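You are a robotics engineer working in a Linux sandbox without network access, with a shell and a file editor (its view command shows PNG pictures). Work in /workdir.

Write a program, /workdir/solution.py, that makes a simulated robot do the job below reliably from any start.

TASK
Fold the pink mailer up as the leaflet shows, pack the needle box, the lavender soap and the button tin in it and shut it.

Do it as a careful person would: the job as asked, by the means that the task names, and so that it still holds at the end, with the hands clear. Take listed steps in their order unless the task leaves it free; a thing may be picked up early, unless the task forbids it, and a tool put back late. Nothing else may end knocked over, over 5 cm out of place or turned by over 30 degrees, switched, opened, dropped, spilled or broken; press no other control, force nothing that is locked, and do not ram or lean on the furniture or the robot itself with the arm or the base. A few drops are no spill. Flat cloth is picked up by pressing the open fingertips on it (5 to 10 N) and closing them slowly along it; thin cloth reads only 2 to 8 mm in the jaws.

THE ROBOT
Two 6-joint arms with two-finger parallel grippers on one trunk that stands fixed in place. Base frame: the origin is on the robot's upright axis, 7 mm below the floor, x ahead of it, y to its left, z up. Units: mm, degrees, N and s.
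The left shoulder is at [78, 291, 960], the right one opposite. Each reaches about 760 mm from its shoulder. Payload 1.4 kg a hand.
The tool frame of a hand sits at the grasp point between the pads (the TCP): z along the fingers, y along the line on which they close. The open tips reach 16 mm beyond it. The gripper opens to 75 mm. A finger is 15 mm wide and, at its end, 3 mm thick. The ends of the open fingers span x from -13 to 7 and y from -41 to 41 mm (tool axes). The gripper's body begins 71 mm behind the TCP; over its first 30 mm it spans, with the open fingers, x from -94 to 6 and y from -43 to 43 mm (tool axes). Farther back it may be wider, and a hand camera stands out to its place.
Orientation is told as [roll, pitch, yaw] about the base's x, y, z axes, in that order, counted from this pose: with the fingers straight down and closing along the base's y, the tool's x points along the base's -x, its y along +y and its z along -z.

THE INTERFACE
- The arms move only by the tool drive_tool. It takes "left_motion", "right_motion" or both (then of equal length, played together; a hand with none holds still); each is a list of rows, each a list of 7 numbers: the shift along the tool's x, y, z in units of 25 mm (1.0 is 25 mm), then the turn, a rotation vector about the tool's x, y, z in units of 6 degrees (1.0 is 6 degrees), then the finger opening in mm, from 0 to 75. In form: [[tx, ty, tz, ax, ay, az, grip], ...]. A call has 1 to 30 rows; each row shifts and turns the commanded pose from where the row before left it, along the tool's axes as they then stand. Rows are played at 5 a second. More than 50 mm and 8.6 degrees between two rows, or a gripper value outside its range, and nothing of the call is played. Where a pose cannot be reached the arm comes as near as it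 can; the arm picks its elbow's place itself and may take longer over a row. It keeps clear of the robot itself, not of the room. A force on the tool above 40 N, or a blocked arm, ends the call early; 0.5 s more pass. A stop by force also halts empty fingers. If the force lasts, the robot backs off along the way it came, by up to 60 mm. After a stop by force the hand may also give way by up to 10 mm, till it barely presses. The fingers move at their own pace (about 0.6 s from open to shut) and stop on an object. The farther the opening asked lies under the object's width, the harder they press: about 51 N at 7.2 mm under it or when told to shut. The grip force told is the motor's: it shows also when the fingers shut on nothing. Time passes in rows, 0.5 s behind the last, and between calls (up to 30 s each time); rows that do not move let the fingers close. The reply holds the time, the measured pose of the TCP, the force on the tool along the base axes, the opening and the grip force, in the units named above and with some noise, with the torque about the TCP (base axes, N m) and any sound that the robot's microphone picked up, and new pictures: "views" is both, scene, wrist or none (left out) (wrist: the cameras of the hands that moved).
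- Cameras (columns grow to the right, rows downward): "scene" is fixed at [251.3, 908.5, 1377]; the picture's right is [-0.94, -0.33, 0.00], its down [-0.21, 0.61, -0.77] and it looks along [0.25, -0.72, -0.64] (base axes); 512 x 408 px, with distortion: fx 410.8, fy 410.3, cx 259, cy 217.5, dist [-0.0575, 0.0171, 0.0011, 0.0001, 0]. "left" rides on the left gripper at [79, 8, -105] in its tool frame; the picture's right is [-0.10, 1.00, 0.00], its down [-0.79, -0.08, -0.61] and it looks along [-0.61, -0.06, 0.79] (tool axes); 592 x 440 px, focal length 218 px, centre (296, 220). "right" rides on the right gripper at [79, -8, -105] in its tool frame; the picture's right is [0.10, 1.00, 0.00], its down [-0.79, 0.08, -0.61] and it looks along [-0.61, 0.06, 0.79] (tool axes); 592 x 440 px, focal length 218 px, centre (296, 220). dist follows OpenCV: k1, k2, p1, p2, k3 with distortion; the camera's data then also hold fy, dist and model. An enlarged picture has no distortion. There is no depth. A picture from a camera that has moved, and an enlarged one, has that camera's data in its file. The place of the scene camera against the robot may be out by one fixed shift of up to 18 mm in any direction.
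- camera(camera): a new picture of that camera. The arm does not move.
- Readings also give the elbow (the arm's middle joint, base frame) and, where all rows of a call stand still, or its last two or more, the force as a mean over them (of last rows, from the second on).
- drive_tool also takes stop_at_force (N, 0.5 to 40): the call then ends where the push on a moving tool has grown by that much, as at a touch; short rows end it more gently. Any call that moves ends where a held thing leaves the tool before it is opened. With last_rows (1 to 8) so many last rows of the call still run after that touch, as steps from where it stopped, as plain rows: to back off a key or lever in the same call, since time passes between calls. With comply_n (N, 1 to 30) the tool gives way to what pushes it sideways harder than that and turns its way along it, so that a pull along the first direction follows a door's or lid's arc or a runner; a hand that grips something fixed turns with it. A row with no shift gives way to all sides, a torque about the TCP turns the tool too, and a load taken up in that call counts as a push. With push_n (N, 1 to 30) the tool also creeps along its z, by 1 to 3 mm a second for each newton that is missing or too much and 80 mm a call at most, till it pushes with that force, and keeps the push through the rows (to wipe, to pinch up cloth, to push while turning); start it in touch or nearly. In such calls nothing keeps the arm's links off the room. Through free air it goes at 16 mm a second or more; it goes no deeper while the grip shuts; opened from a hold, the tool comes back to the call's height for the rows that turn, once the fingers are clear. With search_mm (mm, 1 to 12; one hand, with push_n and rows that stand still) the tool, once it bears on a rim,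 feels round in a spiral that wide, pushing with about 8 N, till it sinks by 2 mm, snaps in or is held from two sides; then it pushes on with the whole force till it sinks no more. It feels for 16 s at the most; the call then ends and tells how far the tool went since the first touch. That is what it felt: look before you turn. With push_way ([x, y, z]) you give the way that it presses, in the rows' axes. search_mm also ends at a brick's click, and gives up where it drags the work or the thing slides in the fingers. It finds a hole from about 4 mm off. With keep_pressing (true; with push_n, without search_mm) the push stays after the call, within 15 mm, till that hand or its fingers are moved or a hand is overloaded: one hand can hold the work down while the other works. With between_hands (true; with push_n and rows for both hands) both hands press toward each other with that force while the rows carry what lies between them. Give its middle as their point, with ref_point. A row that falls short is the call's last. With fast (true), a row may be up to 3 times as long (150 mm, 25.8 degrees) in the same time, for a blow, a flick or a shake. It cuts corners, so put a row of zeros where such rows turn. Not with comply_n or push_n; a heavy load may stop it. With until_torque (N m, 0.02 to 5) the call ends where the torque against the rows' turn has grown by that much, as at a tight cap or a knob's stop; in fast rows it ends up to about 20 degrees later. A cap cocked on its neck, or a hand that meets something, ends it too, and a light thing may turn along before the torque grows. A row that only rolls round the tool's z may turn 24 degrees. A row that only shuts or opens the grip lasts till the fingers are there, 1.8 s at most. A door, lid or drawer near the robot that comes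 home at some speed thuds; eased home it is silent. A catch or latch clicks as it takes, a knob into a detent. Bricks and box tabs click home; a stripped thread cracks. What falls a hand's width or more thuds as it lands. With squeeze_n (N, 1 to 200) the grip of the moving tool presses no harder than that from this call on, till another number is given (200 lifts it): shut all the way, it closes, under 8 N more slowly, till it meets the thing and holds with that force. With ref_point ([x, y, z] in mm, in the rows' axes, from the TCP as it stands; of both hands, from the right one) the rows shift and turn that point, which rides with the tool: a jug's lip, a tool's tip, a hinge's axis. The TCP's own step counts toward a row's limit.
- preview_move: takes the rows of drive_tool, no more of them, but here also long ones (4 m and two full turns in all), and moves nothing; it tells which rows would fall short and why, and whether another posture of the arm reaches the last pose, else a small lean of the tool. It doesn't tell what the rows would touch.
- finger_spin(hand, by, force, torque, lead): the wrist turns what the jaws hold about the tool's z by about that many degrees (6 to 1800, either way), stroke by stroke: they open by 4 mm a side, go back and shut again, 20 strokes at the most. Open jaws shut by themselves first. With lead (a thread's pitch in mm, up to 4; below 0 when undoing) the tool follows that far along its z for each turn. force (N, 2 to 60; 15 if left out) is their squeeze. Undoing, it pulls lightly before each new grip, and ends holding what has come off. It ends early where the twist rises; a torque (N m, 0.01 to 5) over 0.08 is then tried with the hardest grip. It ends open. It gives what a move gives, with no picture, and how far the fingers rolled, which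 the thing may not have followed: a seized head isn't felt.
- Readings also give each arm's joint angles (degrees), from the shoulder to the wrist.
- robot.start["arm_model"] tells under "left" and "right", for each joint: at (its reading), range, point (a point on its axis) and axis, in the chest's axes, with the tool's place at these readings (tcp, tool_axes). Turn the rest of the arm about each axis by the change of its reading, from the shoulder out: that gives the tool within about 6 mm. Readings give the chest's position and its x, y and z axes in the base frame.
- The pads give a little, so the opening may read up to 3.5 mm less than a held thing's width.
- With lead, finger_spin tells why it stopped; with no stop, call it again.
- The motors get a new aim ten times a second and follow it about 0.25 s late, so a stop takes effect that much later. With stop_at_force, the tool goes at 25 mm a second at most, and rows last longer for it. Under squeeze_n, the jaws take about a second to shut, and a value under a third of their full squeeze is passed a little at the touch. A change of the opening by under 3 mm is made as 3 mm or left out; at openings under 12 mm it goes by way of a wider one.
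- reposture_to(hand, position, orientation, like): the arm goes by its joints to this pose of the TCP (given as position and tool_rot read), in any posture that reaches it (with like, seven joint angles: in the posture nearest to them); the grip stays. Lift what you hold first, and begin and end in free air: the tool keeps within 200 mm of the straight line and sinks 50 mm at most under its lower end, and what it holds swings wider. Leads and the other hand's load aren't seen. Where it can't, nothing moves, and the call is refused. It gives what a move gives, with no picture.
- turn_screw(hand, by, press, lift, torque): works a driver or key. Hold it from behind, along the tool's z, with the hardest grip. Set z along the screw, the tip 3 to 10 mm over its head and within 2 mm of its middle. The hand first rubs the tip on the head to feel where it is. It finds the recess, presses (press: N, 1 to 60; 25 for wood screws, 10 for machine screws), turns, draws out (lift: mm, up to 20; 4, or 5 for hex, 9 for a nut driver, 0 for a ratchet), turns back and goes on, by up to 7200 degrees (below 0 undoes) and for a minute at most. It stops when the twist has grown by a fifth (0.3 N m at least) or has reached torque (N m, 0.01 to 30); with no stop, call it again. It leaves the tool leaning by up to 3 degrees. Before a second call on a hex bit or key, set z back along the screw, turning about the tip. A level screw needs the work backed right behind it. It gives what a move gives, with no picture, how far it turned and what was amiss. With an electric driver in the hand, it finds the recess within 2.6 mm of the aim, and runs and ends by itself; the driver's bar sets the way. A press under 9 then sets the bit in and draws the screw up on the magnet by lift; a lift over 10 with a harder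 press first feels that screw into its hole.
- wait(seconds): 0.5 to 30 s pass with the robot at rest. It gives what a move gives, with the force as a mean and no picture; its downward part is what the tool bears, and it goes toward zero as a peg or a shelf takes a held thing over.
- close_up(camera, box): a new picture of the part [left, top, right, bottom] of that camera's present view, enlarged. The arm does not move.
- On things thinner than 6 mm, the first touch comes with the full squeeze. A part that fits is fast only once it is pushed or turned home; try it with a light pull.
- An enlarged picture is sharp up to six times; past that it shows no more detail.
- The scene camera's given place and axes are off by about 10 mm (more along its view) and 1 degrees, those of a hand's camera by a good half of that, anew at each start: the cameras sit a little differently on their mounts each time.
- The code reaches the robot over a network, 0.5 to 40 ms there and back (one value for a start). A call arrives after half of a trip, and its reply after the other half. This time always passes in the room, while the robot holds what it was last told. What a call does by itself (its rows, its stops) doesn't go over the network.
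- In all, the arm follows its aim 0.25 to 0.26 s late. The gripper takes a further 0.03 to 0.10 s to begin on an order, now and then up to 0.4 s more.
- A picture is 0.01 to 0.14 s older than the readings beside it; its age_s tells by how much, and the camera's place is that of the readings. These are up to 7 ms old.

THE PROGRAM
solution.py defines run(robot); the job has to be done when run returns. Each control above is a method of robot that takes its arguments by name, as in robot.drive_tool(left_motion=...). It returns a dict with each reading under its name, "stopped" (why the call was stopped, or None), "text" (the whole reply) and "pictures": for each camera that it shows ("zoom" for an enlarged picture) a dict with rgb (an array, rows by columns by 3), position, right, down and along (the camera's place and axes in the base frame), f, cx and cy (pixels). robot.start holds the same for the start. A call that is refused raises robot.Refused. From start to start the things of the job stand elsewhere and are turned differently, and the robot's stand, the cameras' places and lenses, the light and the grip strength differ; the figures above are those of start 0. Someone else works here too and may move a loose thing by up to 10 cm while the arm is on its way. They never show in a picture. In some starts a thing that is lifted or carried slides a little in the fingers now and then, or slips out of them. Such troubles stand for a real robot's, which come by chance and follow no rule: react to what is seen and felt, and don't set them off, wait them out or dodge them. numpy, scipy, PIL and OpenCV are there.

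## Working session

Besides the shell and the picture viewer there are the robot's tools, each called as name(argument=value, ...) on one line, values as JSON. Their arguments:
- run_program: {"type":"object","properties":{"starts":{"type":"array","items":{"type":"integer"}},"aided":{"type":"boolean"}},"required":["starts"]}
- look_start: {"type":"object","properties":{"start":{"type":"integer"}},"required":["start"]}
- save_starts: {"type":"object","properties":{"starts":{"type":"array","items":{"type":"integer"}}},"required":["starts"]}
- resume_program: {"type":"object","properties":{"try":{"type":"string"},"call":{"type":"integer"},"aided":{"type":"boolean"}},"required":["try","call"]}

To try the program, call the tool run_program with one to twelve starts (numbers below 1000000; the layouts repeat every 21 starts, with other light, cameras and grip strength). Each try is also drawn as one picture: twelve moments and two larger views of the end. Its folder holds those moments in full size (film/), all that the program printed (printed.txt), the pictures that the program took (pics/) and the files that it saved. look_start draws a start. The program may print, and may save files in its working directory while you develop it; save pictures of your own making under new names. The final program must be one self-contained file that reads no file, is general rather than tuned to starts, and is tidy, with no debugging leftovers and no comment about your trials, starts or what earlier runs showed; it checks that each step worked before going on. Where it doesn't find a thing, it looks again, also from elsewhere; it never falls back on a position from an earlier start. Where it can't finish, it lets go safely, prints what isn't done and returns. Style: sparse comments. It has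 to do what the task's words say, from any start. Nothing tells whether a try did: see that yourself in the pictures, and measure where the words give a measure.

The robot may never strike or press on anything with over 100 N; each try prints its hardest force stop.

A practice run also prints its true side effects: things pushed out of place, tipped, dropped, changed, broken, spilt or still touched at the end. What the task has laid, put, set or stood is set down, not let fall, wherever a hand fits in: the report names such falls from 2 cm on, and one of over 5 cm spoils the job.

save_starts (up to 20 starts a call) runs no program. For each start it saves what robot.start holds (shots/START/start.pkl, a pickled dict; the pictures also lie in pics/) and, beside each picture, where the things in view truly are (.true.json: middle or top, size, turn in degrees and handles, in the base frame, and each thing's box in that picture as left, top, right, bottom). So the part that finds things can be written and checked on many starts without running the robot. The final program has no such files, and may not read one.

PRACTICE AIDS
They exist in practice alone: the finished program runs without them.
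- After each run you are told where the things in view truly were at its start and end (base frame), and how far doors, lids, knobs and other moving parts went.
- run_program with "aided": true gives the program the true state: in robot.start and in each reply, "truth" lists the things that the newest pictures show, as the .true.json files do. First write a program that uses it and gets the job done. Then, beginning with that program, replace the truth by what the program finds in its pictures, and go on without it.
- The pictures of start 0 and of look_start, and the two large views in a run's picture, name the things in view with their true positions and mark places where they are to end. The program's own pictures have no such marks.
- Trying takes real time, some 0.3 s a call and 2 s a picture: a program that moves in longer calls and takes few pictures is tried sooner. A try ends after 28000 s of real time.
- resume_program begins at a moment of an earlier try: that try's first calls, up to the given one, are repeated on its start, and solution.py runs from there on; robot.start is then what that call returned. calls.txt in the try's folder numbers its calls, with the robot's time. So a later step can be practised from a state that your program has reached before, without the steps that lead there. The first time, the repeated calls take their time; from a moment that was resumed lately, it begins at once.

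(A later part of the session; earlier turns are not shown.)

View /workdir/v/a.png

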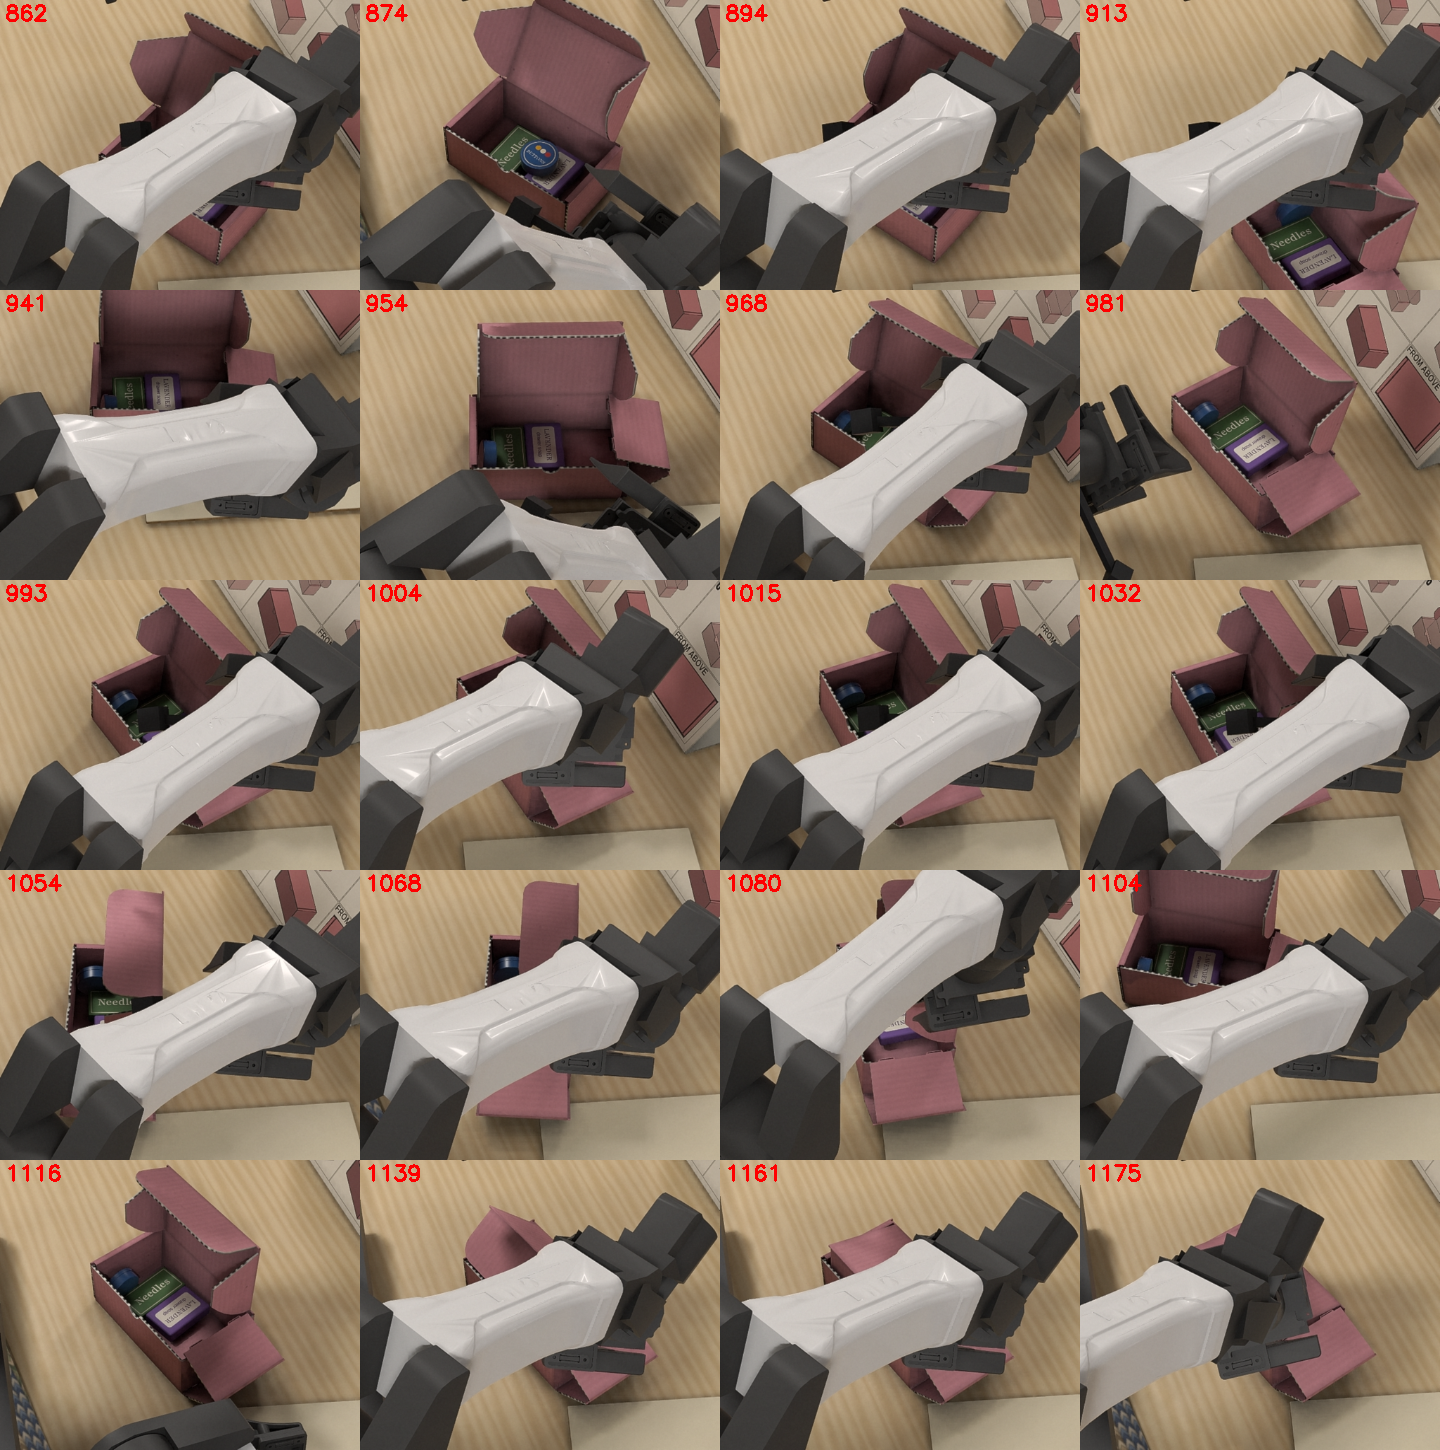

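```bash
cd /workdir && awk '{printf "%s:%.1f%s ", $1, $2-p, ($4=="drive_tool"?"":"("$4")"); p=$2}' runs/129_start119/calls.txt | tr ' ' '\n' | sed -n '776,890p' | tr '\n' ' '; echo; cat src/20_arm.py
```

```text
776:0.0(close_up) 777:10.7 778:2.0 779:0.9 780:6.8 781:0.7 782:0.7 783:1.4 784:2.9 785:1.3 786:1.4 787:1.3 788:1.6 789:0.7 790:1.5 791:1.5 792:1.2 793:3.1 794:5.6 795:3.5 796:0.0(camera) 797:0.1(camera) 798:0.0(close_up) 799:7.2 800:8.3 801:5.3 802:1.2 803:1.9 804:5.4 805:7.0 806:1.6 807:0.0(camera) 808:0.0(camera) 809:0.0(close_up) 810:10.3 811:2.0 812:0.9 813:7.6 814:3.1 815:0.8 816:0.7 817:1.6 818:1.3 819:1.2 820:2.9 821:1.2 822:2.2 823:3.1 824:6.6 825:3.3 826:3.6 827:0.0(camera) 828:0.0(camera) 829:0.0(close_up) 830:5.0 831:8.6 832:0.9 833:7.5 834:0.8 835:0.7 836:0.9 837:1.2 838:1.7 839:1.5 840:1.2 841:3.3 842:1.7 843:2.2 844:2.9 845:4.2 846:0.0(camera) 847:0.0(camera) 848:0.1(close_up) 849:11.7 850:0.9 851:5.9 852:0.9 853:0.7 854:1.1 855:2.0 856:1.1 857:1.1 858:1.1 859:1.2 860:1.6 861:1.1 862:1.1 863:1.2 864:1.3 865:1.9 866:1.2 867:1.3 868:1.9 869:0.8(reposture_to) 870:3.7 871:0.8(reposture_to) 872:2.7 873:0.0(camera) 874:0.1(camera) 875:0.0(close_up) 876:7.9 877:8.8 878:1.1 879:0.7 880:5.3 881:1.2 882:2.1 883:5.0 884:8.2 885:2.1 886:0.1(camera) 887:0.0(camera) 888:0.0(close_up) 889:8.1 890:10.4 
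# ---------------------------------------------------------------- arms

STIFFNESS = vec(80, 80, 80, 10, 10, 10)
TYPICAL_LAG, GEAR_LOSS = vec(0.37, 0.65, 0.6, 0.52, 0.7, 0.6), 0.16
TIP_MARKS = np.array([[3.0, -38.7, 14.5], [3.0, 38.7, 14.5]])


class Arm:
    """One arm. Its poses are true poses of the fingertips: joint offsets and friction are made up for."""

    def __init__(self, side, reply):
        self.side = side
        self.offsets = np.zeros(6)
        self.mount = np.zeros(6)
        self.lag, self.sag = TYPICAL_LAG.copy(), np.zeros(6)
        self.read(reply)
        self.grip, self.spot, self.load, self.unsure = 75, 0 * Z, 0, False
        self.restart()

    def read(self, reply):
        axes = Rotation.from_euler('xyz', reply[self.side + '_tool_rot'], degrees=True).as_matrix() @ DOWN
        self.reading = np.array(reply[self.side + '_position'], float) + axes @ TIP, axes
        self.q = solve(self.side, *self.reading)[0]
        self.felt = np.array(reply[self.side + '_contact_force'], float)
        self.width = float(reply[self.side + '_width'])

    def restart(self):
        self.command = self.reading
        self.aim = self.pose
        self.push, self.way, self.trim = np.zeros(3), np.zeros(6), np.zeros(6)

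    @property
    def pose(self):
        return chain(self.side, self.q + self.offsets)[:2]

    @property
    def tip(self):
        return self.pose[0]

    def pressing(self, way):
        """How hard the fingertips press one way, from how far they stand off their aim."""
        levers = torques(self.side, self.q, way)
        return self.push @ way + (self.aim[0] - self.tip) @ way / max(1000 * levers @ (levers / STIFFNESS), 4)

    def joints_for(self, tip, axes):
        q, slack = solve(self.side, tip, axes)
        q = q - self.offsets
        return q, np.minimum(slack + 2, np.minimum(q - JOINT_LOW, JOINT_HIGH - q).min(-1))

    def slack(self, tip, axes):
        return self.joints_for(tip, axes)[1]

    def plan(self, path):
        """One state for each row along waypoints that may name at, axes, push, spot, grip, evenly, step and rows."""
        (tip, axes), push, grip, way, trim = self.aim, self.push, self.grip, self.way, self.trim
        last, spot, states = self.joints_for(tip, axes)[0], self.spot, []
        for point in path:
            shift, swing = point.get('at', tip) - tip, turn_of(axes.T @ point.get('axes', axes))
            more, opening, spot = point.get('push', push) - push, point.get('grip', grip), point.get('spot', spot)
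            count = int(np.ceil(max(point.get('rows', 1), np.linalg.norm(shift) / point.get('step', 25),
                                    np.linalg.norm(swing) / 7.5)))
            for grip in np.linspace(grip if 'evenly' in point else opening, opening, count + 1)[1:]:
                tip, axes, push = tip + shift / count, axes @ turn(swing / count), push + more / count
                q, slack = self.joints_for(tip, axes)
                way = np.clip(way + (q - last) / 0.12, -1, 1)
                trim, last = trim * np.exp(-abs(q - last) / 2), q
                loads = torques(self.side, q, push, spot), own_weight(self.side, q)
                press, weight = np.degrees(loads / STIFFNESS)
                target = q + (self.lag + GEAR_LOSS * abs(press + weight)) * way + self.sag + trim + press
                if slack < 0:
                    raise Trouble(f'the {self.side} hand does not reach {tip.round()}')
                target = np.clip(target, np.maximum(JOINT_LOW + 0.7, [-180, -180, 20, -180, -180, -180]),
                                 JOINT_HIGH - 0.7)
                states.append(dict(command=chain(self.side, target)[:2], aim=(tip, axes),
                                   push=push, grip=grip, spot=spot, way=way, trim=trim))
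        return states

    def nudge(self):
        """Lean on the joints that stuck short of the aim."""
        error = self.joints_for(*self.aim)[0] - self.q
        off = abs(error) > vec(0.08, 0.08, 0.1, 0.15, 0.2, 0.5)
        leaning = np.sign(error) * self.way > 0.9
        self.trim = np.where(off, np.where(leaning, np.clip(self.trim + 0.7 * error, -1, 1), 0), self.trim)
        self.way = np.where(off, np.sign(error), self.way)


def row_toward(start, end):
    """The longest allowed row from one commanded pose toward another, and the pose that it ends in."""
    tcp, axes = start[0] - start[1] @ TIP, start[1]
    shift, swing = end[0] - end[1] @ TIP - tcp, turn_of(axes.T @ end[1])
    count = int(max(np.linalg.norm(shift) / 49, np.linalg.norm(swing) / 8.4)) + 1
    row = [*(axes.T @ shift / count / 25).tolist(), *(swing / count / 6).tolist()]
    axes = axes @ turn(swing / count)
    return row, end if count == 1 else (tcp + shift / count + axes @ TIP, axes)


class Rig:
    """The robot: both arms and the cameras."""

    def __init__(self, robot):
        self.robot = robot
        self.robot = robot if isinstance(robot, Spy) else Spy(robot)  # DEBUG
        self.left, self.right = self.arms = Arm('left', robot.start), Arm('right', robot.start)
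        self.scene_mount = np.zeros(6)
        self.reply, self.clicks = robot.start, 0

    def other(self, arm):
        return self.right if arm is self.left else self.left

    def take(self, reply):
        self.reply = reply
        self.clicks += str(reply.get('heard')).count('click')
        for arm in self.arms:
            arm.read(reply)

    def move(self, arm, *path, **options):
        self.move_together({arm: path}, **options)

    def move_together(self, paths, **options):
        plans = {arm: arm.plan(path) for arm, path in paths.items()}
        due, length = 0, max(len(plan) for plan in plans.values())
        while due < length:
            motion, numbers = {arm.side + '_motion': [] for arm in plans}, []
            while due < length and len(numbers) < 30:
                states = [plan[min(due, len(plan) - 1)] for plan in plans.values()]
                for arm, state in zip(plans, states):
                    row, command = row_toward(arm.command, state['command'])
                    motion[arm.side + '_motion'].append(row + [float(state['grip'])])
                    vars(arm).update(state, command=command)
                numbers.append(due)
                due += all(arm.command is state['command'] for arm, state in zip(plans, states))
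            self.take(self.robot.drive_tool(**motion, **options))
            stop = self.reply['stopped']
            hitch = stop or ''.join(self.reply[key] for key in self.reply if 'out of reach' in key)
            card_slid = 'left the tool' in hitch and not any(arm.load for arm in plans)
            for arm in (self.arms if stop else plans if hitch else ()):
                arm.command, arm.unsure = arm.reading, True
                if not card_slid:
                    arm.restart()
            if card_slid:
                due = numbers[min(int(re.search(r'row (\d+)|$', hitch)[1] or 30), len(numbers)) - 1]
                plans = {arm: plans.get(arm) or arm.plan([{}]) for arm in self.arms}
            elif hitch:
                raise Trouble(hitch)

    def confirm(self, arm):
        """A stop changes the robot's commanded pose: set it to a known one again."""
        if arm.unsure:
            tip, axes = arm.command
            angles = Rotation.from_matrix(axes @ DOWN).as_euler('xyz', degrees=True)
            with contextlib.suppress(self.robot.Refused):
                self.take(self.robot.reposture_to(hand=arm.side, position=(tip - axes @ TIP).tolist(),
                                                  orientation=angles.tolist()))
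                arm.unsure = False

    def settle(self, arm, within=1.2, tries=3):
        for _ in range(tries):
            if np.linalg.norm(arm.tip - arm.aim[0]) < within or np.linalg.norm(arm.felt) > 16:
                return
            arm.nudge()
            self.move(arm, {})

    def view(self, arm=None, box=None):
        """A new picture from a hand's camera, or else from the scene camera."""
        name = arm.side if arm else 'scene'
        if box is None:
            picture = self.robot.camera(camera=name)['pictures'][name]
        else:
            picture = self.robot.close_up(camera=name, box=[int(edge) for edge in box])['pictures']['zoom']
        return View(picture, self, arm)
```

```bash
cd /workdir && python3 - <<'E'
import cv2,numpy as np,glob
def g(run,n):
    f=glob.glob(f'runs/{run}/pics/{n}_*.png')[0];im=cv2.resize(cv2.imread(f),(500,380));cv2.putText(im,f.split('/')[-1],(5,20),0,.7,(0,0,255),2);return im
cv2.imwrite('v/a.png',np.vstack([np.hstack([g(r,n+i) for i in range(3)]) for r,n in (('129_start119',892),('129_start119',911),('129_start110',685),('129_start110',709))]))
E
```

```text
(no output)
```

View /workdir/v/a.png

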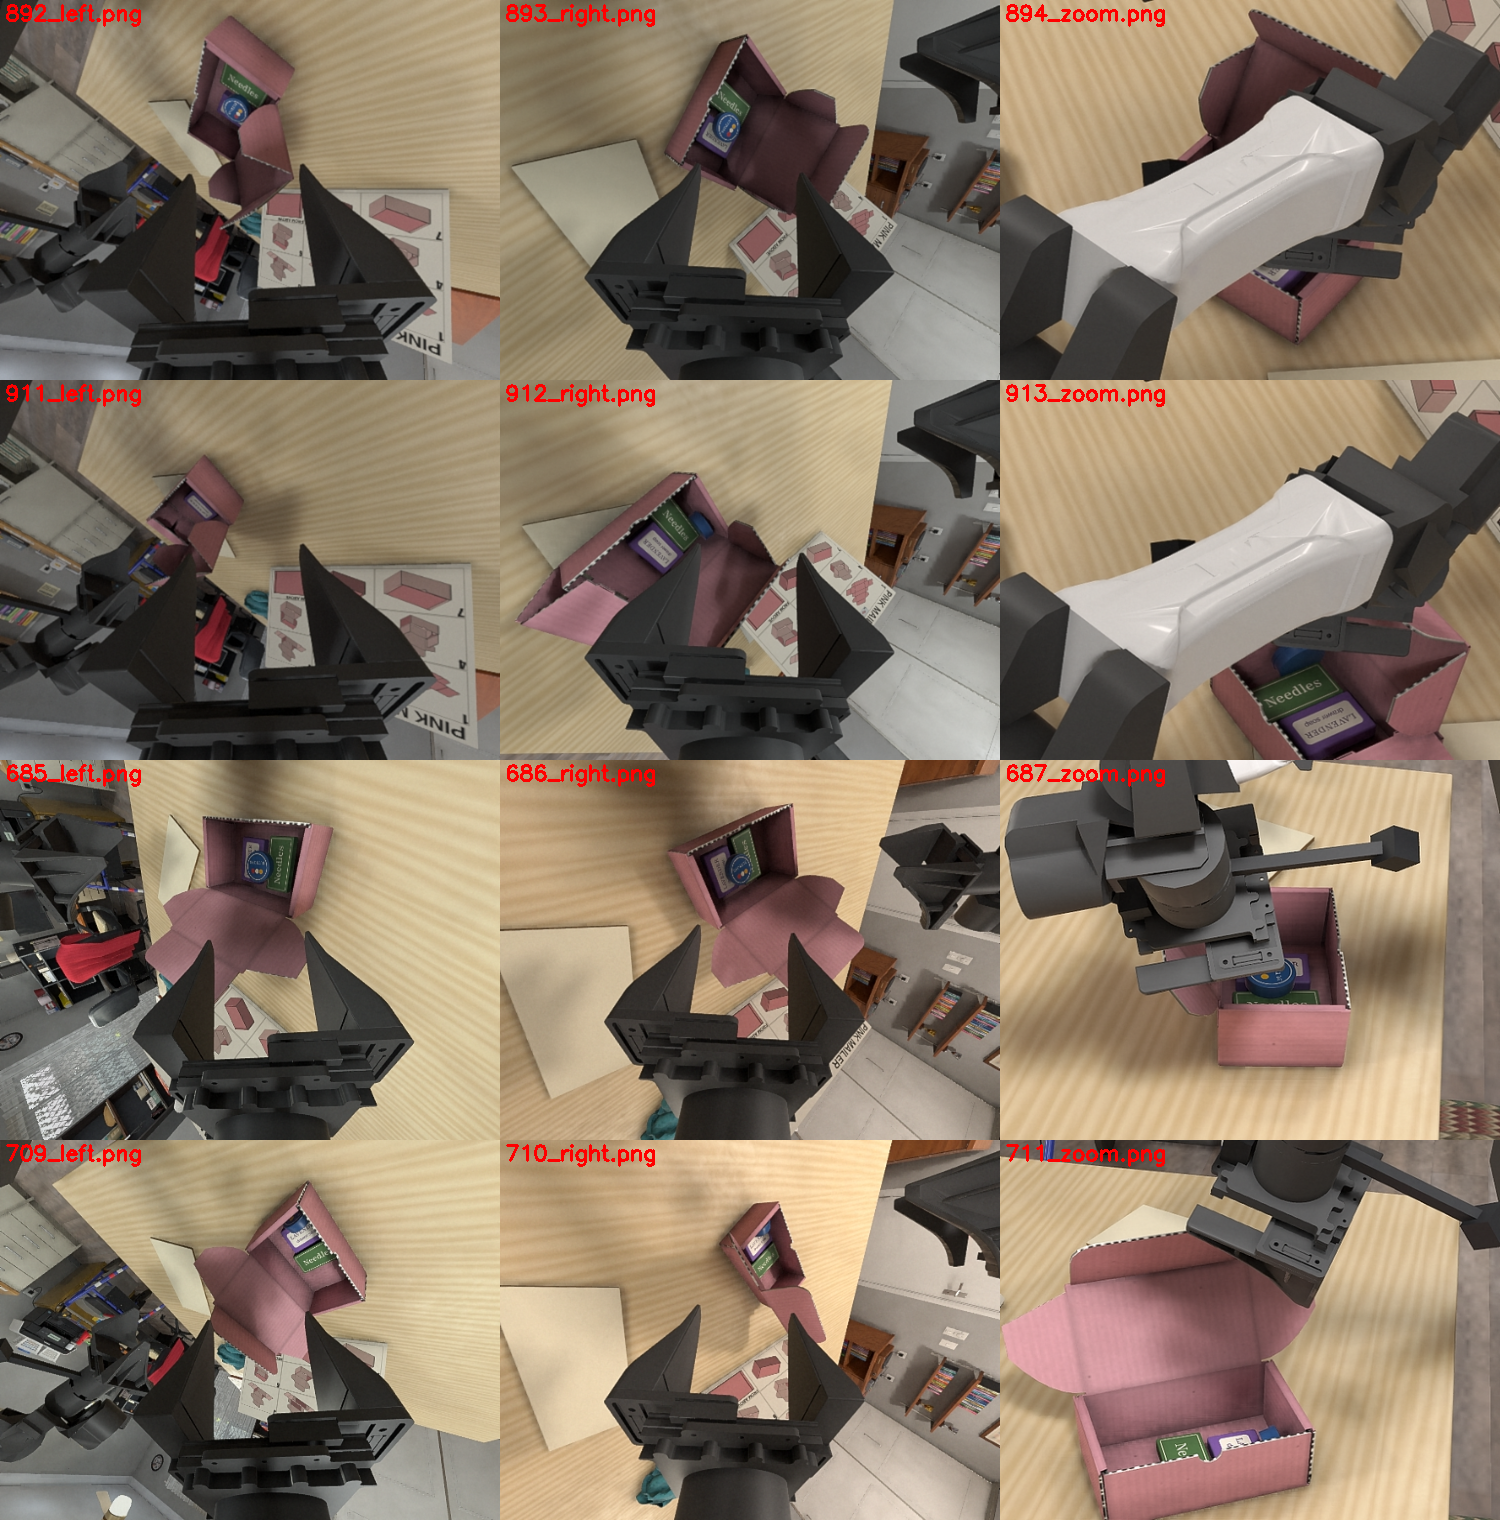

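```bash
cd /workdir && for d in runs/125_start* runs/123_start*; do echo "$d"; awk '/>> pack button/{f=1} f' $d/log.txt | grep -v '^[0-9]* [g.]' | grep -v 'best pose' | awk '/>> tuck_in/{exit} {print}' | tr '\n' ' ' | sed 's/>> /\n/g' | grep -E '^(pack button|fold_tuck|fold_wing -1|raise_lid)' | sed -E 's/^(pack|fold_wing).*(== [0-9]+ \[[^=]*)(==.*)?$/   ..\2/; s/^(pack|fold_wing).*//; s/shift \[[^]]*\] [0-9]+ [a-z]+//g; s/ +/ /g' | cut -c1-200 | grep -v '^$' ; done 2>&1 | head -120
```

```text
runs/125_start100
fold_tuck plan 19 right == 722 [400, 126, 733] y-81 tuck=62 t-=93 == 734 [426, 69, 733] y-104 plan 11 right == 755 [424, 68, 733] y-105 i-=87 w+=46 
raise_lid plan 31 left plan 11 left == 865 lid=0 t+=93 ~ xy[ 4. -4.] 
runs/125_start102
fold_tuck plan 19 right == 670 lid=-29 tuck=59 t-=93 
raise_lid plan 31 left plan 11 left == 817 lid=1 ~ xy[ 5. -1.] 
runs/125_start104
 ..== 583 [428, 165, 737] y-105 plan 14 right 
raise_lid plan 35 left plan 10 left == 725 lid=1 
runs/125_start84
fold_tuck plan 28 right == 629 lid=-24 tuck=58 == 642 [420, 60, 734] y-106 plan 10 right == 663 [419, 59, 734] y-106 lid=-26 t-=89 w+=50 
raise_lid plan 36 left plan 11 left == 769 lid=1 ~ xy[ 6. -1.] 
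runs/125_start86
 ..== 709 [435, 88, 744] y-106 plan 19 right 
raise_lid plan 36 right plan 10 left == 859 lid=4 
runs/125_start87
 ..== 640 [430, 52, 747] y-105 plan 12 right 
raise_lid plan 30 left plan 11 left == 793 lid=7 
runs/125_start90
raise_lid plan 35 left plan 10 left == 850 lid=4 ~ xy[ 5. -1.] 
runs/125_start91
 ..== 676 [462, 73, 733] y-106 plan 11 right 
raise_lid plan 33 left plan 12 left == 837 lid=2 
runs/125_start93
 ..== 571 [419, 176, 736] y-104 plan 10 right 
raise_lid plan 35 left plan 10 left == 706 lid=2 
runs/125_start94
 ..== 775 [423, 113, 743] y-100 plan 11 right 
raise_lid plan 38 left plan 10 left == 917 lid=3 
runs/125_start98
raise_lid plan 29 left plan 12 left == 911 lid=7 t+=94 
runs/125_start99
 ..== 667 [437, 91, 737] y-105 plan 11 right 
raise_lid plan 34 left plan 10 left == 818 lid=4 
runs/123_start44
 ..== 726 [435, 90, 750] y-106 plan 17 right 
raise_lid plan 35 left plan 10 left == 859 lid=1 
runs/123_start45
runs/123_start47
 ..== 617 [445, 87, 750] y-106 plan 10 right 
raise_lid plan 31 left plan 11 left == 771 lid=2 t+=93 i+=86 
runs/123_start52
 ..== 651 [423, 37, 748] y-103 plan 11 right 
raise_lid plan 37 left plan 10 left == 785 lid=1 t+=93 i+=86 
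runs/123_start58
 ..== 637 [378, 245, 743] y-69 TIN[-0. 11. 27.] 
raise_lid plan 31 left plan 11 left == 798 lid=7 t+=93 
runs/123_start62
 ..== 599 [444, 91, 747] y-106 plan 13 right 
raise_lid plan 35 left plan 10 left == 733 lid=2 
runs/123_start63
fold_tuck plan 17 right == 686 [415, 94, 748] y-89 lid=-21 tuck=56 t-=93 
raise_lid plan 35 left plan 11 left == 820 lid=4 
runs/123_start69
fold_tuck plan 25 left == 719 lid=-20 tuck=56 == 729 [429, 63, 751] y-105 lid=-22 TIN[ 4. 7. 27.] plan 10 right == 750 [427, 62, 751] y-106 lid=-25 t-=89 w+=50 
raise_lid plan 37 left plan 10 left == 878 lid=5 i+=86 
runs/123_start70
raise_lid plan 30 left plan 10 right == 857 lid=-0 
runs/123_start77
runs/123_start78
 ..== 598 [420, 29, 748] y-106 plan 12 right 
raise_lid plan 34 left plan 11 left == 736 lid=4 
runs/123_start81
fold_tuck plan 16 right == 716 [400, 84, 732] y-89 tuck=60 t-=93 
raise_lid plan 31 left plan 11 left == 859 lid=1 
```

```bash
cd /workdir && grep -n "HAND\b" -A12 src/10_base.py | sed -n 1,60p; grep -n "^TIP\|^PALM\|^EYE\|^JOINT" src/*.py
```

```text
src/10_base.py:86:TIP = vec(-2, 0, 16)
src/10_base.py:88:JOINT_LOW = vec(-148, -88, 2, -88, -88, -118)
src/10_base.py:89:JOINT_HIGH = vec(148, 118, 175, 88, 88, 118)
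src/20_arm.py:5:TIP_MARKS = np.array([[3.0, -38.7, 14.5], [3.0, 38.7, 14.5]])
src/50_survey.py:4:EYE, GAZE = vec(81, 0, -121), vec(-0.4, 0, 0.92)
```

```bash
cd /workdir && cat src/45_plan.py
```

```text
# ---------------------------------------------------------------- keeping clear

def hand_balls():
    """Balls that fill the shut hand: place from the fingertips, radius, finger (-1, 0, 1) and room wanted."""
    balls = []
    for finger in (-1, 1):
        for back, radius, across in ((3, 1.5, [0]), (6, 1.7, [-1]), (9, 2, [-2]), (13, 2.4, [-11, -4, 3]),
                                     (18, 2.8, [-18, -7, 3]), (25, 3.5, [-26, -12, 2]), (34, 5, [-34, -17, 1]),
                                     (45, 7, [-42, -22, -1]), (58, 10, [-58, -32, -4]), (73, 12, [-79, -42, -5])):
            balls += [(x, finger * radius, -back, radius, finger, min(back * 0.2 - 0.5, 10)) for x in across]
    balls += [(x, y, -92, 14, 0, 10) for x in (-80, -55, -30, -5) for y in (-29, 0, 29)]
    balls += [(-42, 0, -back, 32, 0, 12) for back in (125, 155)]
    balls += [(x, 0, -128, 10, 0, 10) for x in (10, 30, 50)] + [(84, 0, -131, 23, 0, 10)]
    return np.array(balls, float)


def all_attitudes():
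    leans = [turn(heading(around) * tilt) for tilt in range(0, 101, 10)
             for around in np.linspace(0, 360, max(4 * round(6.4 * sin(tilt) + 0.45), 1), endpoint=False)]
    return (np.array(leans)[:, None] @ DOWN @ spin(Z, np.arange(0, 360, 15))).reshape(-1, 3, 3)


def pinching(normal, play=(0,)):
    """Attitudes that close along a way, give or take some degrees of tilt."""
    first = np.roll(attitude(normal, Z + 0.001 * X), -1, 1)
    both = np.array([first, first @ spin(Z, 180)])
    return (both[:, None, None] @ spin(Y, np.arange(0, 360, 5))[:, None] @ spin(X, vec(*play))).reshape(-1, 3, 3)


HAND, PALM_EDGE = hand_balls(), vec(8, 0, -87)
BALL_RADIUS = np.r_[HAND[:, 3], 34, 40, 54, 52, 50, 48, 47, 47, 42, 42, 42, 50]
BALL_ROOM = np.r_[HAND[:, 5], [14] * 12]
BALL_GROUPS = [24, 48, 62, 66, 68, 74]  # finger, finger, palm, camera, wrist, forearm, upper arm
BULKY, COARSE = BALL_RADIUS > 6, (BALL_RADIUS > 11) | (BALL_RADIUS < 1.6)
ATTITUDES = all_attitudes()
PLATE = vec(60, 0, 873), vec(125, 425, 22)


def balls(side, q, grip):
    tip, axes, joints = chain(side, q)
    hand = tip[..., None, :] + (HAND[:, :3] + np.outer(HAND[:, 4], Y) * grip / 2) @ np.swapaxes(axes, -1, -2)
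    (shoulder, _), (elbow, across), (cuff, _), (wrist, motor) = joints[1:5]
    crook = elbow + 0.06 * (cuff - elbow) + 0.22 * np.cross(cuff - elbow, across)
    links = [wrist, wrist + 64 * motor, *np.linspace(crook, cuff, 6), *np.linspace(shoulder, elbow, 5)[1:]]
    return np.concatenate([hand, np.stack(links, -2)], -2)


def leaning(arm, q, push):
    """The posture to command for a push."""
    return q - arm.offsets + np.degrees(torques(arm.side, q, push) / STIFFNESS) * (1 + GEAR_LOSS)


def bodies(arm, q, grip, push=0 * Z):
    """An arm's balls as they truly lie and as they are commanded: the robot keeps these, too, clear of itself."""
    return balls(arm.side, np.array([q, leaning(arm, q, push)]), grip)


def sweep(arm, path):
    """The arm's bodies along a path, with and without its pushes."""
    stances, commands = [], []
    for point in (point for point in path if 'alone' not in point):
        for push in 0 * Z, point.get('push', 0 * Z):
            command = leaning(arm, point['q'], push)
            if not commands or span(np.array(commands), command).min() > 4:
                commands.append(command)
                stances.append(bodies(arm, point['q'], point.get('grip', 20), push))
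    return stances


def standing(arm):
    return sweep(arm, [dict(q=solve(arm.side, *arm.aim)[0], grip=arm.grip, push=arm.push)])


def jostling(own, others):
    """By how many mm an arm's bodies are too near to the robot's plate or to the other arm's."""
    own, radius, lacks = own[..., COARSE, :], BALL_RADIUS[COARSE], []
    for kind, room in enumerate((11, 19)):
        gaps = box_distance(own[kind], *PLATE) - 7 * kind
        for other in others:
            apart = distance.cdist(other[kind, COARSE], own[kind].reshape(-1, 3)) - radius[:, None]
            gaps = np.minimum(gaps, apart.min(0).reshape(gaps.shape))
        lacks.append((room + radius - gaps).max(-1))
    return np.maximum(*lacks) * 1.5


def entry(hold, axes):
    """The pose from which a hand begins a hold that ends in some attitude."""
    axes = turn(hold.get('askew', 0 * Z)) @ axes
    return hold['first'] - 1.5 * hold.get('grip', 0) * axes[..., 2], axes


class Planner:
    """Finds postures and paths that keep the hands clear of the mailer, the table's things and each other."""

    def __init__(self, rig, table):
        self.rig, self.table = rig, table
        self.chance, self.caution = np.random.default_rng(0), 0

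    def crowding(self, arm, q, grip, shapes, others, touch=(), least=0, push=0 * Z):
        """By how many mm each posture lacks the room it wants."""
        points, _ = own = bodies(arm, q, grip, push)
        gaps = np.minimum(points[..., 2] - self.table.height + 2, self.table.room(points))
        for shape in shapes:
            gaps = np.minimum(gaps, shape.distance(points, touch))
            if touch:
                gaps[..., BULKY] = np.minimum(gaps[..., BULKY], shape.distance(points[..., BULKY, :]) + 8)
        gaps[..., 0] -= arm.load
        return np.maximum((np.maximum(BALL_ROOM, least) + BALL_RADIUS - gaps).max(-1),
                          jostling(own, others) + 1.5 * least + self.caution)

    def hindrance(self, arm, q, grip, point, others):
        """The cost of some postures at a stroke's point, from the room they lack and from how far they yield."""
        shapes = [] if 'hug' in point else [point['shape'], *point.get('later', ())]
        push = point.get('push', 0 * Z)
        lack = self.crowding(arm, q, grip, shapes, others, point.get('touch', ()), point.get('room', 0), push)
        if 'first' in point:
            entering = solve(arm.side, *entry(point, chain(arm.side, q)[1]))[0]
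            lack = np.maximum(lack, jostling(bodies(arm, entering, grip), ()) - 10)
        command = leaning(arm, q, push)
        over = np.maximum(np.maximum(JOINT_LOW - command, command - JOINT_HIGH) + 2, 0).sum(1)
        return (span(command + arm.offsets, q) / 8) ** 2 + over ** 2 + np.maximum(lack, 0) ** 2 / 2

    def stroke(self, arm, points, others=(), limit=90):
        """Choose the hand's attitude at each point of a stroke; returns its cost and its waypoints.

        A point names at (a place, or a function of the attitudes) and the mailer's shape by then. It may
        name the attitudes allowed (options), a cost of them (wish) and the panels that the fingers may touch.
        """
        layers, grip = [], 0
        for point in points:
            grip = point.get('grip', grip)
            axes = point.get('options', point['shape'].axes @ ATTITUDES)
            cost = point.get('wish', lambda _: 0)(axes) + np.zeros(len(axes))
            axes, cost = axes[cost < 25], cost[cost < 25]
            at = point['at'](axes) if callable(point['at']) else np.tile(point['at'], (len(axes), 1))
            q, slack = arm.joints_for(at, axes)
            q += arm.offsets
            if 'first' in point:
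                slack = np.minimum(slack, arm.slack(*entry(point, axes)))
            cost += point.get('toll', 0) + 3 / np.maximum(slack - 2, 0.1) + (q[:, 4] / 75) ** 8
            cost += ('wary' in point) * beyond(-slack, -9, 2.5)
            borne = (at[:, 2] > self.table.height + 5) | (self.table.inland(at) > 15)
            at, axes, q, cost = (values[borne & (slack > 3.5)] for values in (at, axes, q, cost))
            before = np.zeros(len(q), int)
            if layers:
                _, last_axes, last_q, last_cost, _ = layers[-1]
                last_axes = point.get('turned', np.eye(3)) @ last_axes
                change = 12 * point.get('steady', 1) * (3 - axes.reshape(-1, 9) @ last_axes.reshape(-1, 9).T)
                change += last_cost + 99 * (abs(q[:, 5:] - last_q[:, 5]) > point.get('roll', 70))
                before, cost = change.argmin(1), cost + change.min(1)
            order, enough = np.argsort(cost), limit
            for first in range(0, len(order), 100):
                batch = order[first:first + 100]
                if cost[batch[0]] < enough:
                    cost[batch] += self.hindrance(arm, q[batch], grip, point, () if 'alone' in point else others)
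                    enough = min(enough, cost[batch].min() + (0.01 if point is points[-1] else 20))
            if not (cost < enough).any():
                return np.inf, None
            layers.append([values[cost < enough] for values in (at, axes, q, cost, before)])
        path, index = [], layers[-1][3].argmin()
        for point, (at, axes, q, _, before) in zip(points[::-1], layers[::-1]):
            path.insert(0, dict(point, at=at[index], axes=axes[index], q=q[index]))
            index = before[index]
        return layers[-1][3].min(), path

    def route(self, arm, goal, mailer, grip=None):
        """Waypoints through free air from the arm's aim to a posture."""
        ends, others = np.array([solve(arm.side, *arm.aim)[0], goal]), standing(self.rig.other(arm))
        grip = arm.grip if grip is None else grip
        tight = self.crowding(arm, ends, grip, [mailer], others, least=10)

        def free(a, b):
            q = np.linspace(a, b, int(span(a, b).max() / 1.6) + 2)
            allowed = np.maximum((tight + 1 - span(q[..., None, :], ends) / 2).max(-1), -3) + leeway
            return (self.crowding(arm, q, grip, [mailer], others, least=10) <= allowed).all(0)

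        for leeway in 0, 7, 12:
            stops, trail = [ends[0]], self.connect(arm.side, ends, free)
            if trail:
                break
        else:
            raise Trouble('a hand finds no free way')
        while trail:
            reached = max(i for i, stop in enumerate(trail) if i == 0 or free(stops[-1], stop))
            stops, trail = stops + [trail[reached]], trail[reached + 1:]
        postures = np.vstack([np.linspace(a, b, int(span(a, b) / 6.5) + 2)[1:] for a, b in zip(stops, stops[1:])])
        tips, tools, _ = chain(arm.side, postures)
        steps = np.clip(tips[:, 2] - self.table.height, 6, 22 if arm.load else 45)
        return ([dict(grip=grip, rows=4)] * int(abs(grip - arm.grip) > 10)
                + [dict(at=at, axes=axes, step=step, push=0 * Z, grip=grip) for at, axes, step in zip(tips, tools, steps)])

    def connect(self, side, ends, free):
        """Grow a tree of free moves from each end till they meet; returns the postures after the first."""
        trees = [[[end]] for end in ends]
        for growth in range(45):
            tips = [np.array([branch[-1] for branch in tree]) for tree in trees]
            gaps = span(tips[0][:, None], tips[1])
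            lengths = gaps + span(tips[0], ends[0])[:, None] + span(tips[1], ends[1])
            order = np.argsort(lengths if growth < 3 else gaps * self.chance.uniform(0.4, 1, gaps.shape), axis=None)
            for first in range(0, min(len(order), 60 if growth < 3 else 12), 6):
                near, far = np.unravel_index(order[first:first + 6], gaps.shape)
                for i in np.nonzero(free(tips[0][near], tips[1][far]))[0]:
                    return trees[0][near[i]][1:] + trees[1][far[i]][::-1]
            for tree, nodes in zip(trees, tips):
                parents, grown = (lifts(nodes) if growth % 4 == 1 else self.sprouts(nodes, ends) if growth % 4
                                  else sidesteps(side, nodes, self.chance.integers(len(nodes))))
                tree += [tree[parents[i]] + [grown[i]] for i in np.nonzero(free(nodes[parents], grown))[0][:10]]
        return None

    def sprouts(self, nodes, ends):
        lures = ends.mean(0) + [0, -15, 0, 0, 0, 0] + self.chance.normal(0, [25, 20, 25, 35, 35, 45], (25, 6))
        lures = np.clip(lures, np.maximum(JOINT_LOW + 6, [-180, -180, 35, -180, -180, -180]), JOINT_HIGH - 6)
        parents = span(lures[:, None], nodes).argmin(1)
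        share = self.chance.uniform(4, 22, 25) / span(lures, nodes[parents])
        return parents, nodes[parents] + (lures - nodes[parents]) * np.minimum(share, 1)[:, None]


def sidesteps(side, nodes, parent):
    """Postures with the hand drawn back, raised or shifted from a node without being turned."""
    tip, axes, _ = chain(side, nodes[parent])
    shifts = [0 * Z, -50 * axes[:, 2], -100 * axes[:, 2], 45 * Z, 100 * Z,
              *[90 * heading(angle) + 20 * Z for angle in range(90, 271, 45)]]
    postures, slack = solve(side, tip + np.array(shifts), np.tile(axes, (len(shifts), 1, 1)))
    postures = postures[slack >= min(slack[0], 5)]
    return np.full(len(postures), parent), postures


def lifts(nodes):
    """Postures with the whole arm raised at the shoulder from the latest nodes."""
    parents = np.arange(len(nodes))[-10:]
    return parents, np.maximum(nodes[parents] - [0, 22, 0, 0, 0, 0], JOINT_LOW + 6)


def span(a, b):
    """The length of a move between two postures, in weighted degrees."""
    return np.linalg.norm((a - b) * [1.3, 1.2, 1.1, 0.9, 0.9, 0.9], axis=-1)
```

```bash
cd /workdir && cat > exp/peek.py <<'E'
@logged
def run(robot):
    rig=Rig(robot);S=rig.robot
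    arm=max(rig.arms,key=lambda a:np.linalg.norm(a.felt))
    def tell(tag):
        for a in rig.arms: rig.view(a)
        v=rig.view();c=v.project(arm.tip+np.vstack([np.eye(3),-np.eye(3)])*70);rig.view(box=np.clip([c.min(0),c.max(0)],0,v.size).ravel())
        S.close_up(camera=arm.side,box=[216,110,376,250])
        m=S.mailer();t=S.T['pink mailer']
        print(tag,t['centre'],t['yaw'],t['tilt'],*[f'{short(c)}={m[c]:.1f}' for s in(-1,1) for c in side_panels(s)[:3]],'lid',m['lid'])
        for a in rig.arms if tag=='0' else [arm]: print('   ',a.side,m.local(a.tip),'z',a.pose[1][:,2]@m.axes,'x',a.pose[1][:,0]@m.axes,'F',a.felt@m.axes,'w',a.width,a.q.round() if tag=='0' else '')
    tell('0')
    # take the push away as let_go does
    q=arm.q;press=np.degrees(torques(arm.side,q,-22*Z)/STIFFNESS)
    arm.command=chain(arm.side,q+press*1.16+arm.lag*np.sign(press))[:2];arm.push=-22*Z;arm.way=np.sign(press);arm.grip=0
    tip,axes=arm.aim
    for i,p in enumerate((dict(push=0*Z,rows=2),dict(at=tip+10*Z),dict(at=tip+10*Z-12*axes[:,2]),dict(at=tip+40*Z-12*axes[:,2]),dict(at=tip+80*Z-12*axes[:,2]))):
        with contextlib.suppress(Trouble): rig.move(arm,p)
        tell(str(i+1))
E
./build.sh exp/peek.py
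```

```text
(no output)
```

resume_program(try="129_start110", call=646, aided=true)

```text
start 110: the program ran to its end; ended at 1530 s after 35 calls; force stops 0; side effects: swap box flap is still touched; swap box left roll is still touched; picture: runs/130_start110/film.png
truly, at the start (base frame, mm): pink mailer middle [447.0, 288.0, 734.0], turned -128.0 degrees; needle box middle [536.0, -220.0, 748.0], turned -111.0 degrees; pink mailer inside top [450.0, 286.0, 735.0], turned -128.0 degrees; lavender soap middle [622.0, -261.0, 749.0], turned -120.0 degrees; button tin middle [450.0, -180.0, 749.0], turned -115.0 degrees; pink mailer right inner wall middle [315.0, 120.0, 734.0], turned to 0.0 degrees (shut 90.0, open 0.0); pink mailer right wall top middle [339.0, 151.0, 734.0], turned to 0.0 degrees (shut 90.0, open 0.0); pink mailer right outer wall middle [364.0, 182.0, 734.0], turned to -0.0 degrees (shut 90.0, open 0.0); pink mailer right front ear middle [301.0, 250.0, 734.0], turned to -0.0 degrees (shut 90.0, open 0.0); pink mailer right back ear middle [445.0, 137.0, 734.0], turned to 0.0 degrees (shut 90.0, open 0.0); pink mailer front wall middle [374.0, 345.0, 734.0], turned to 0.0 degrees (shut 90.0, open 0.0); pink mailer right lid wing middle [521.0, 85.0, 734.0], turned to 0.0 degrees (shut 90.0, open 0.0); pink mailer back wall middle [520.0, 231.0, 734.0], turned to -0.0 degrees (shut 90.0, open 0.0); pink mailer lid middle [592.0, 174.0, 734.0], turned to -0.0 degrees (shut 90.0, open 0.0); pink mailer left front ear middle [449.0, 439.0, 734.0], turned to -0.0 degrees (shut 90.0, open 0.0); pink mailer left outer wall middle [531.0, 394.0, 734.0], turned to -0.0 degrees (shut 90.0, open 0.0)
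truly, at the end (base frame, mm): pink mailer middle [419.0, 175.0, 793.0], turned -77.0 degrees; needle box middle [415.0, 179.0, 807.0], turned -171.0 degrees; pink mailer inside top [423.0, 175.0, 795.0], turned -77.0 degrees; lavender soap middle [428.0, 141.0, 782.0], turned -171.0 degrees; button tin middle [440.0, 108.0, 778.0], turned -27.0 degrees; pink mailer left wall top middle [401.0, 215.0, 909.0], turned to 61.8 degrees (shut 90.0, open 0.0); pink mailer left outer wall middle [401.0, 237.0, 878.0], turned to 86.9 degrees (shut 90.0, open 0.0); pink mailer left front ear middle [370.0, 228.0, 871.0], turned to 89.3 degrees (shut 90.0, open 0.0); pink mailer left inner wall middle [406.0, 204.0, 874.0], turned to 75.6 degrees (shut 90.0, open 0.0); pink mailer right lid wing middle [520.0, 27.0, 841.0], turned to 1.1 degrees (shut 90.0, open 0.0); pink mailer tuck flap middle [507.0, 79.0, 968.0], turned to 58.6 degrees (shut 90.0, open 0.0); pink mailer left lid wing middle [478.0, 214.0, 965.0], turned to -0.0 degrees (shut 90.0, open 0.0); pink mailer front wall middle [363.0, 146.0, 817.0], turned to 89.4 degrees (shut 90.0, open 0.0); pink mailer lid middle [500.0, 120.0, 903.0], turned to -26.3 degrees (shut 90.0, open 0.0); pink mailer back wall middle [475.0, 163.0, 830.0], turned to 89.4 degrees (shut 90.0, open 0.0); pink mailer right wall top middle [437.0, 57.0, 802.0], turned to 92.6 degrees (shut 90.0, open 0.0)
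truly, parts that move: pink mailer right inner wall turns from 90 (shut) to 0 (open) degrees: 0 at the start, 0 to 130.4 on the way, 85.7 at the end; pink mailer right wall top turns from 90 (shut) to 0 (open) degrees: 0 at the start, -0.1 to 94.9 on the way, 92.6 at the end; pink mailer right outer wall turns from 90 (shut) to 0 (open) degrees: -0 at the start, -3.7 to 91.9 on the way, 89.6 at the end; pink mailer right front ear turns from 90 (shut) to 0 (open) degrees: -0 at the start, -68.5 to 144 on the way, 89.5 at the end; pink mailer right back ear turns from 90 (shut) to 0 (open) degrees: 0 at the start, -22.1 to 146.4 on the way, 89.5 at the end; pink mailer front wall turns from 90 (shut) to 0 (open) degrees: 0 at the start, 0 to 158.4 on the way, 89.4 at the end; pink mailer right lid wing turns from 90 (shut) to 0 (open) degrees: 0 at the start, -0.6 to 8.3 on the way, 1.1 at the end; pink mailer back wall turns from 90 (shut) to 0 (open) degrees: -0 at the start, -0.7 to 144.8 on the way, 89.4 at the end
    left [-43.2 -26.3 122. ] z [ 0.8  0.2 -0.5] x [ 0.3 -1.   0.1] F [-0.4  0.4 -2.7] w 0.0 
DONE
```

```bash
cd /workdir && cat runs/130_start110/log.txt; python3 exp/zv.py 130_start110 zoom 0 2000
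```

```text
0 [405.0, 103.0, 734.0] -84.0 0 o-=90.2 t-=94.2 i-=86.1 o+=0.0 t+=93.7 i+=0.0 lid -26.9
    left [-92.9 -20.3  73. ] z [ 0.7  0.3 -0.6] x [ 0.4 -0.9  0.1] F [-0.3  0.5 19.4] w 0.0 [  8.  26. 135.  -0. -49. -32.]
    right [112.8  73.  196.7] z [-1.   0.1 -0.1] x [ 0.1  0.8 -0.6] F [-1.7  5.3 -2.7] w 40.1 [ 16.  37. 115. -51.  76. -66.]
1 [405.0, 100.0, 737.0] -84.0 2 o-=89.6 t-=93.3 i-=86.1 o+=0.0 t+=93.7 i+=0.0 lid -26.9
    left [-90.7 -19.4  81.6] z [ 0.8  0.3 -0.6] x [ 0.4 -0.9  0.1] F [-0.3 -0.9  1.3] w 0.0 
2 [417.0, 110.0, 745.0] -83.0 6 o-=89.6 t-=92.2 i-=87.2 o+=0.0 t+=93.7 i+=0.0 lid -26.9
    left [-84.9 -19.7  90.5] z [ 0.8  0.3 -0.6] x [ 0.4 -0.9  0.1] F [ 0.9  1.1 -3.2] w 0.0 
3 [416.0, 123.0, 749.0] -82.0 9 o-=89.6 t-=89.2 i-=90.3 o+=0.0 t+=93.7 i+=0.0 lid -26.9
    left [-82.1 -19.1  94.3] z [ 0.8  0.3 -0.5] x [ 0.4 -0.9  0.1] F [ 0.4  1.4 -4.4] w 0.0 
4 [411.0, 143.0, 766.0] -82.0 19 o-=89.7 t-=80.1 i-=99.3 o+=0.0 t+=92.6 i+=0.0 lid -26.9
    left [-64.4 -18.  108.3] z [ 0.8  0.3 -0.5] x [ 0.4 -0.9  0.1] F [ 1.   0.5 -3. ] w 0.0 
5 [419.0, 175.0, 793.0] -77.0 34 o-=86.9 t-=61.8 i-=75.7 o+=0.0 t+=92.6 i+=0.0 lid -26.3
    left [-43.2 -26.3 122. ] z [ 0.8  0.2 -0.5] x [ 0.3 -1.   0.1] F [-0.4  0.4 -2.7] w 0.0 
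DONE
```

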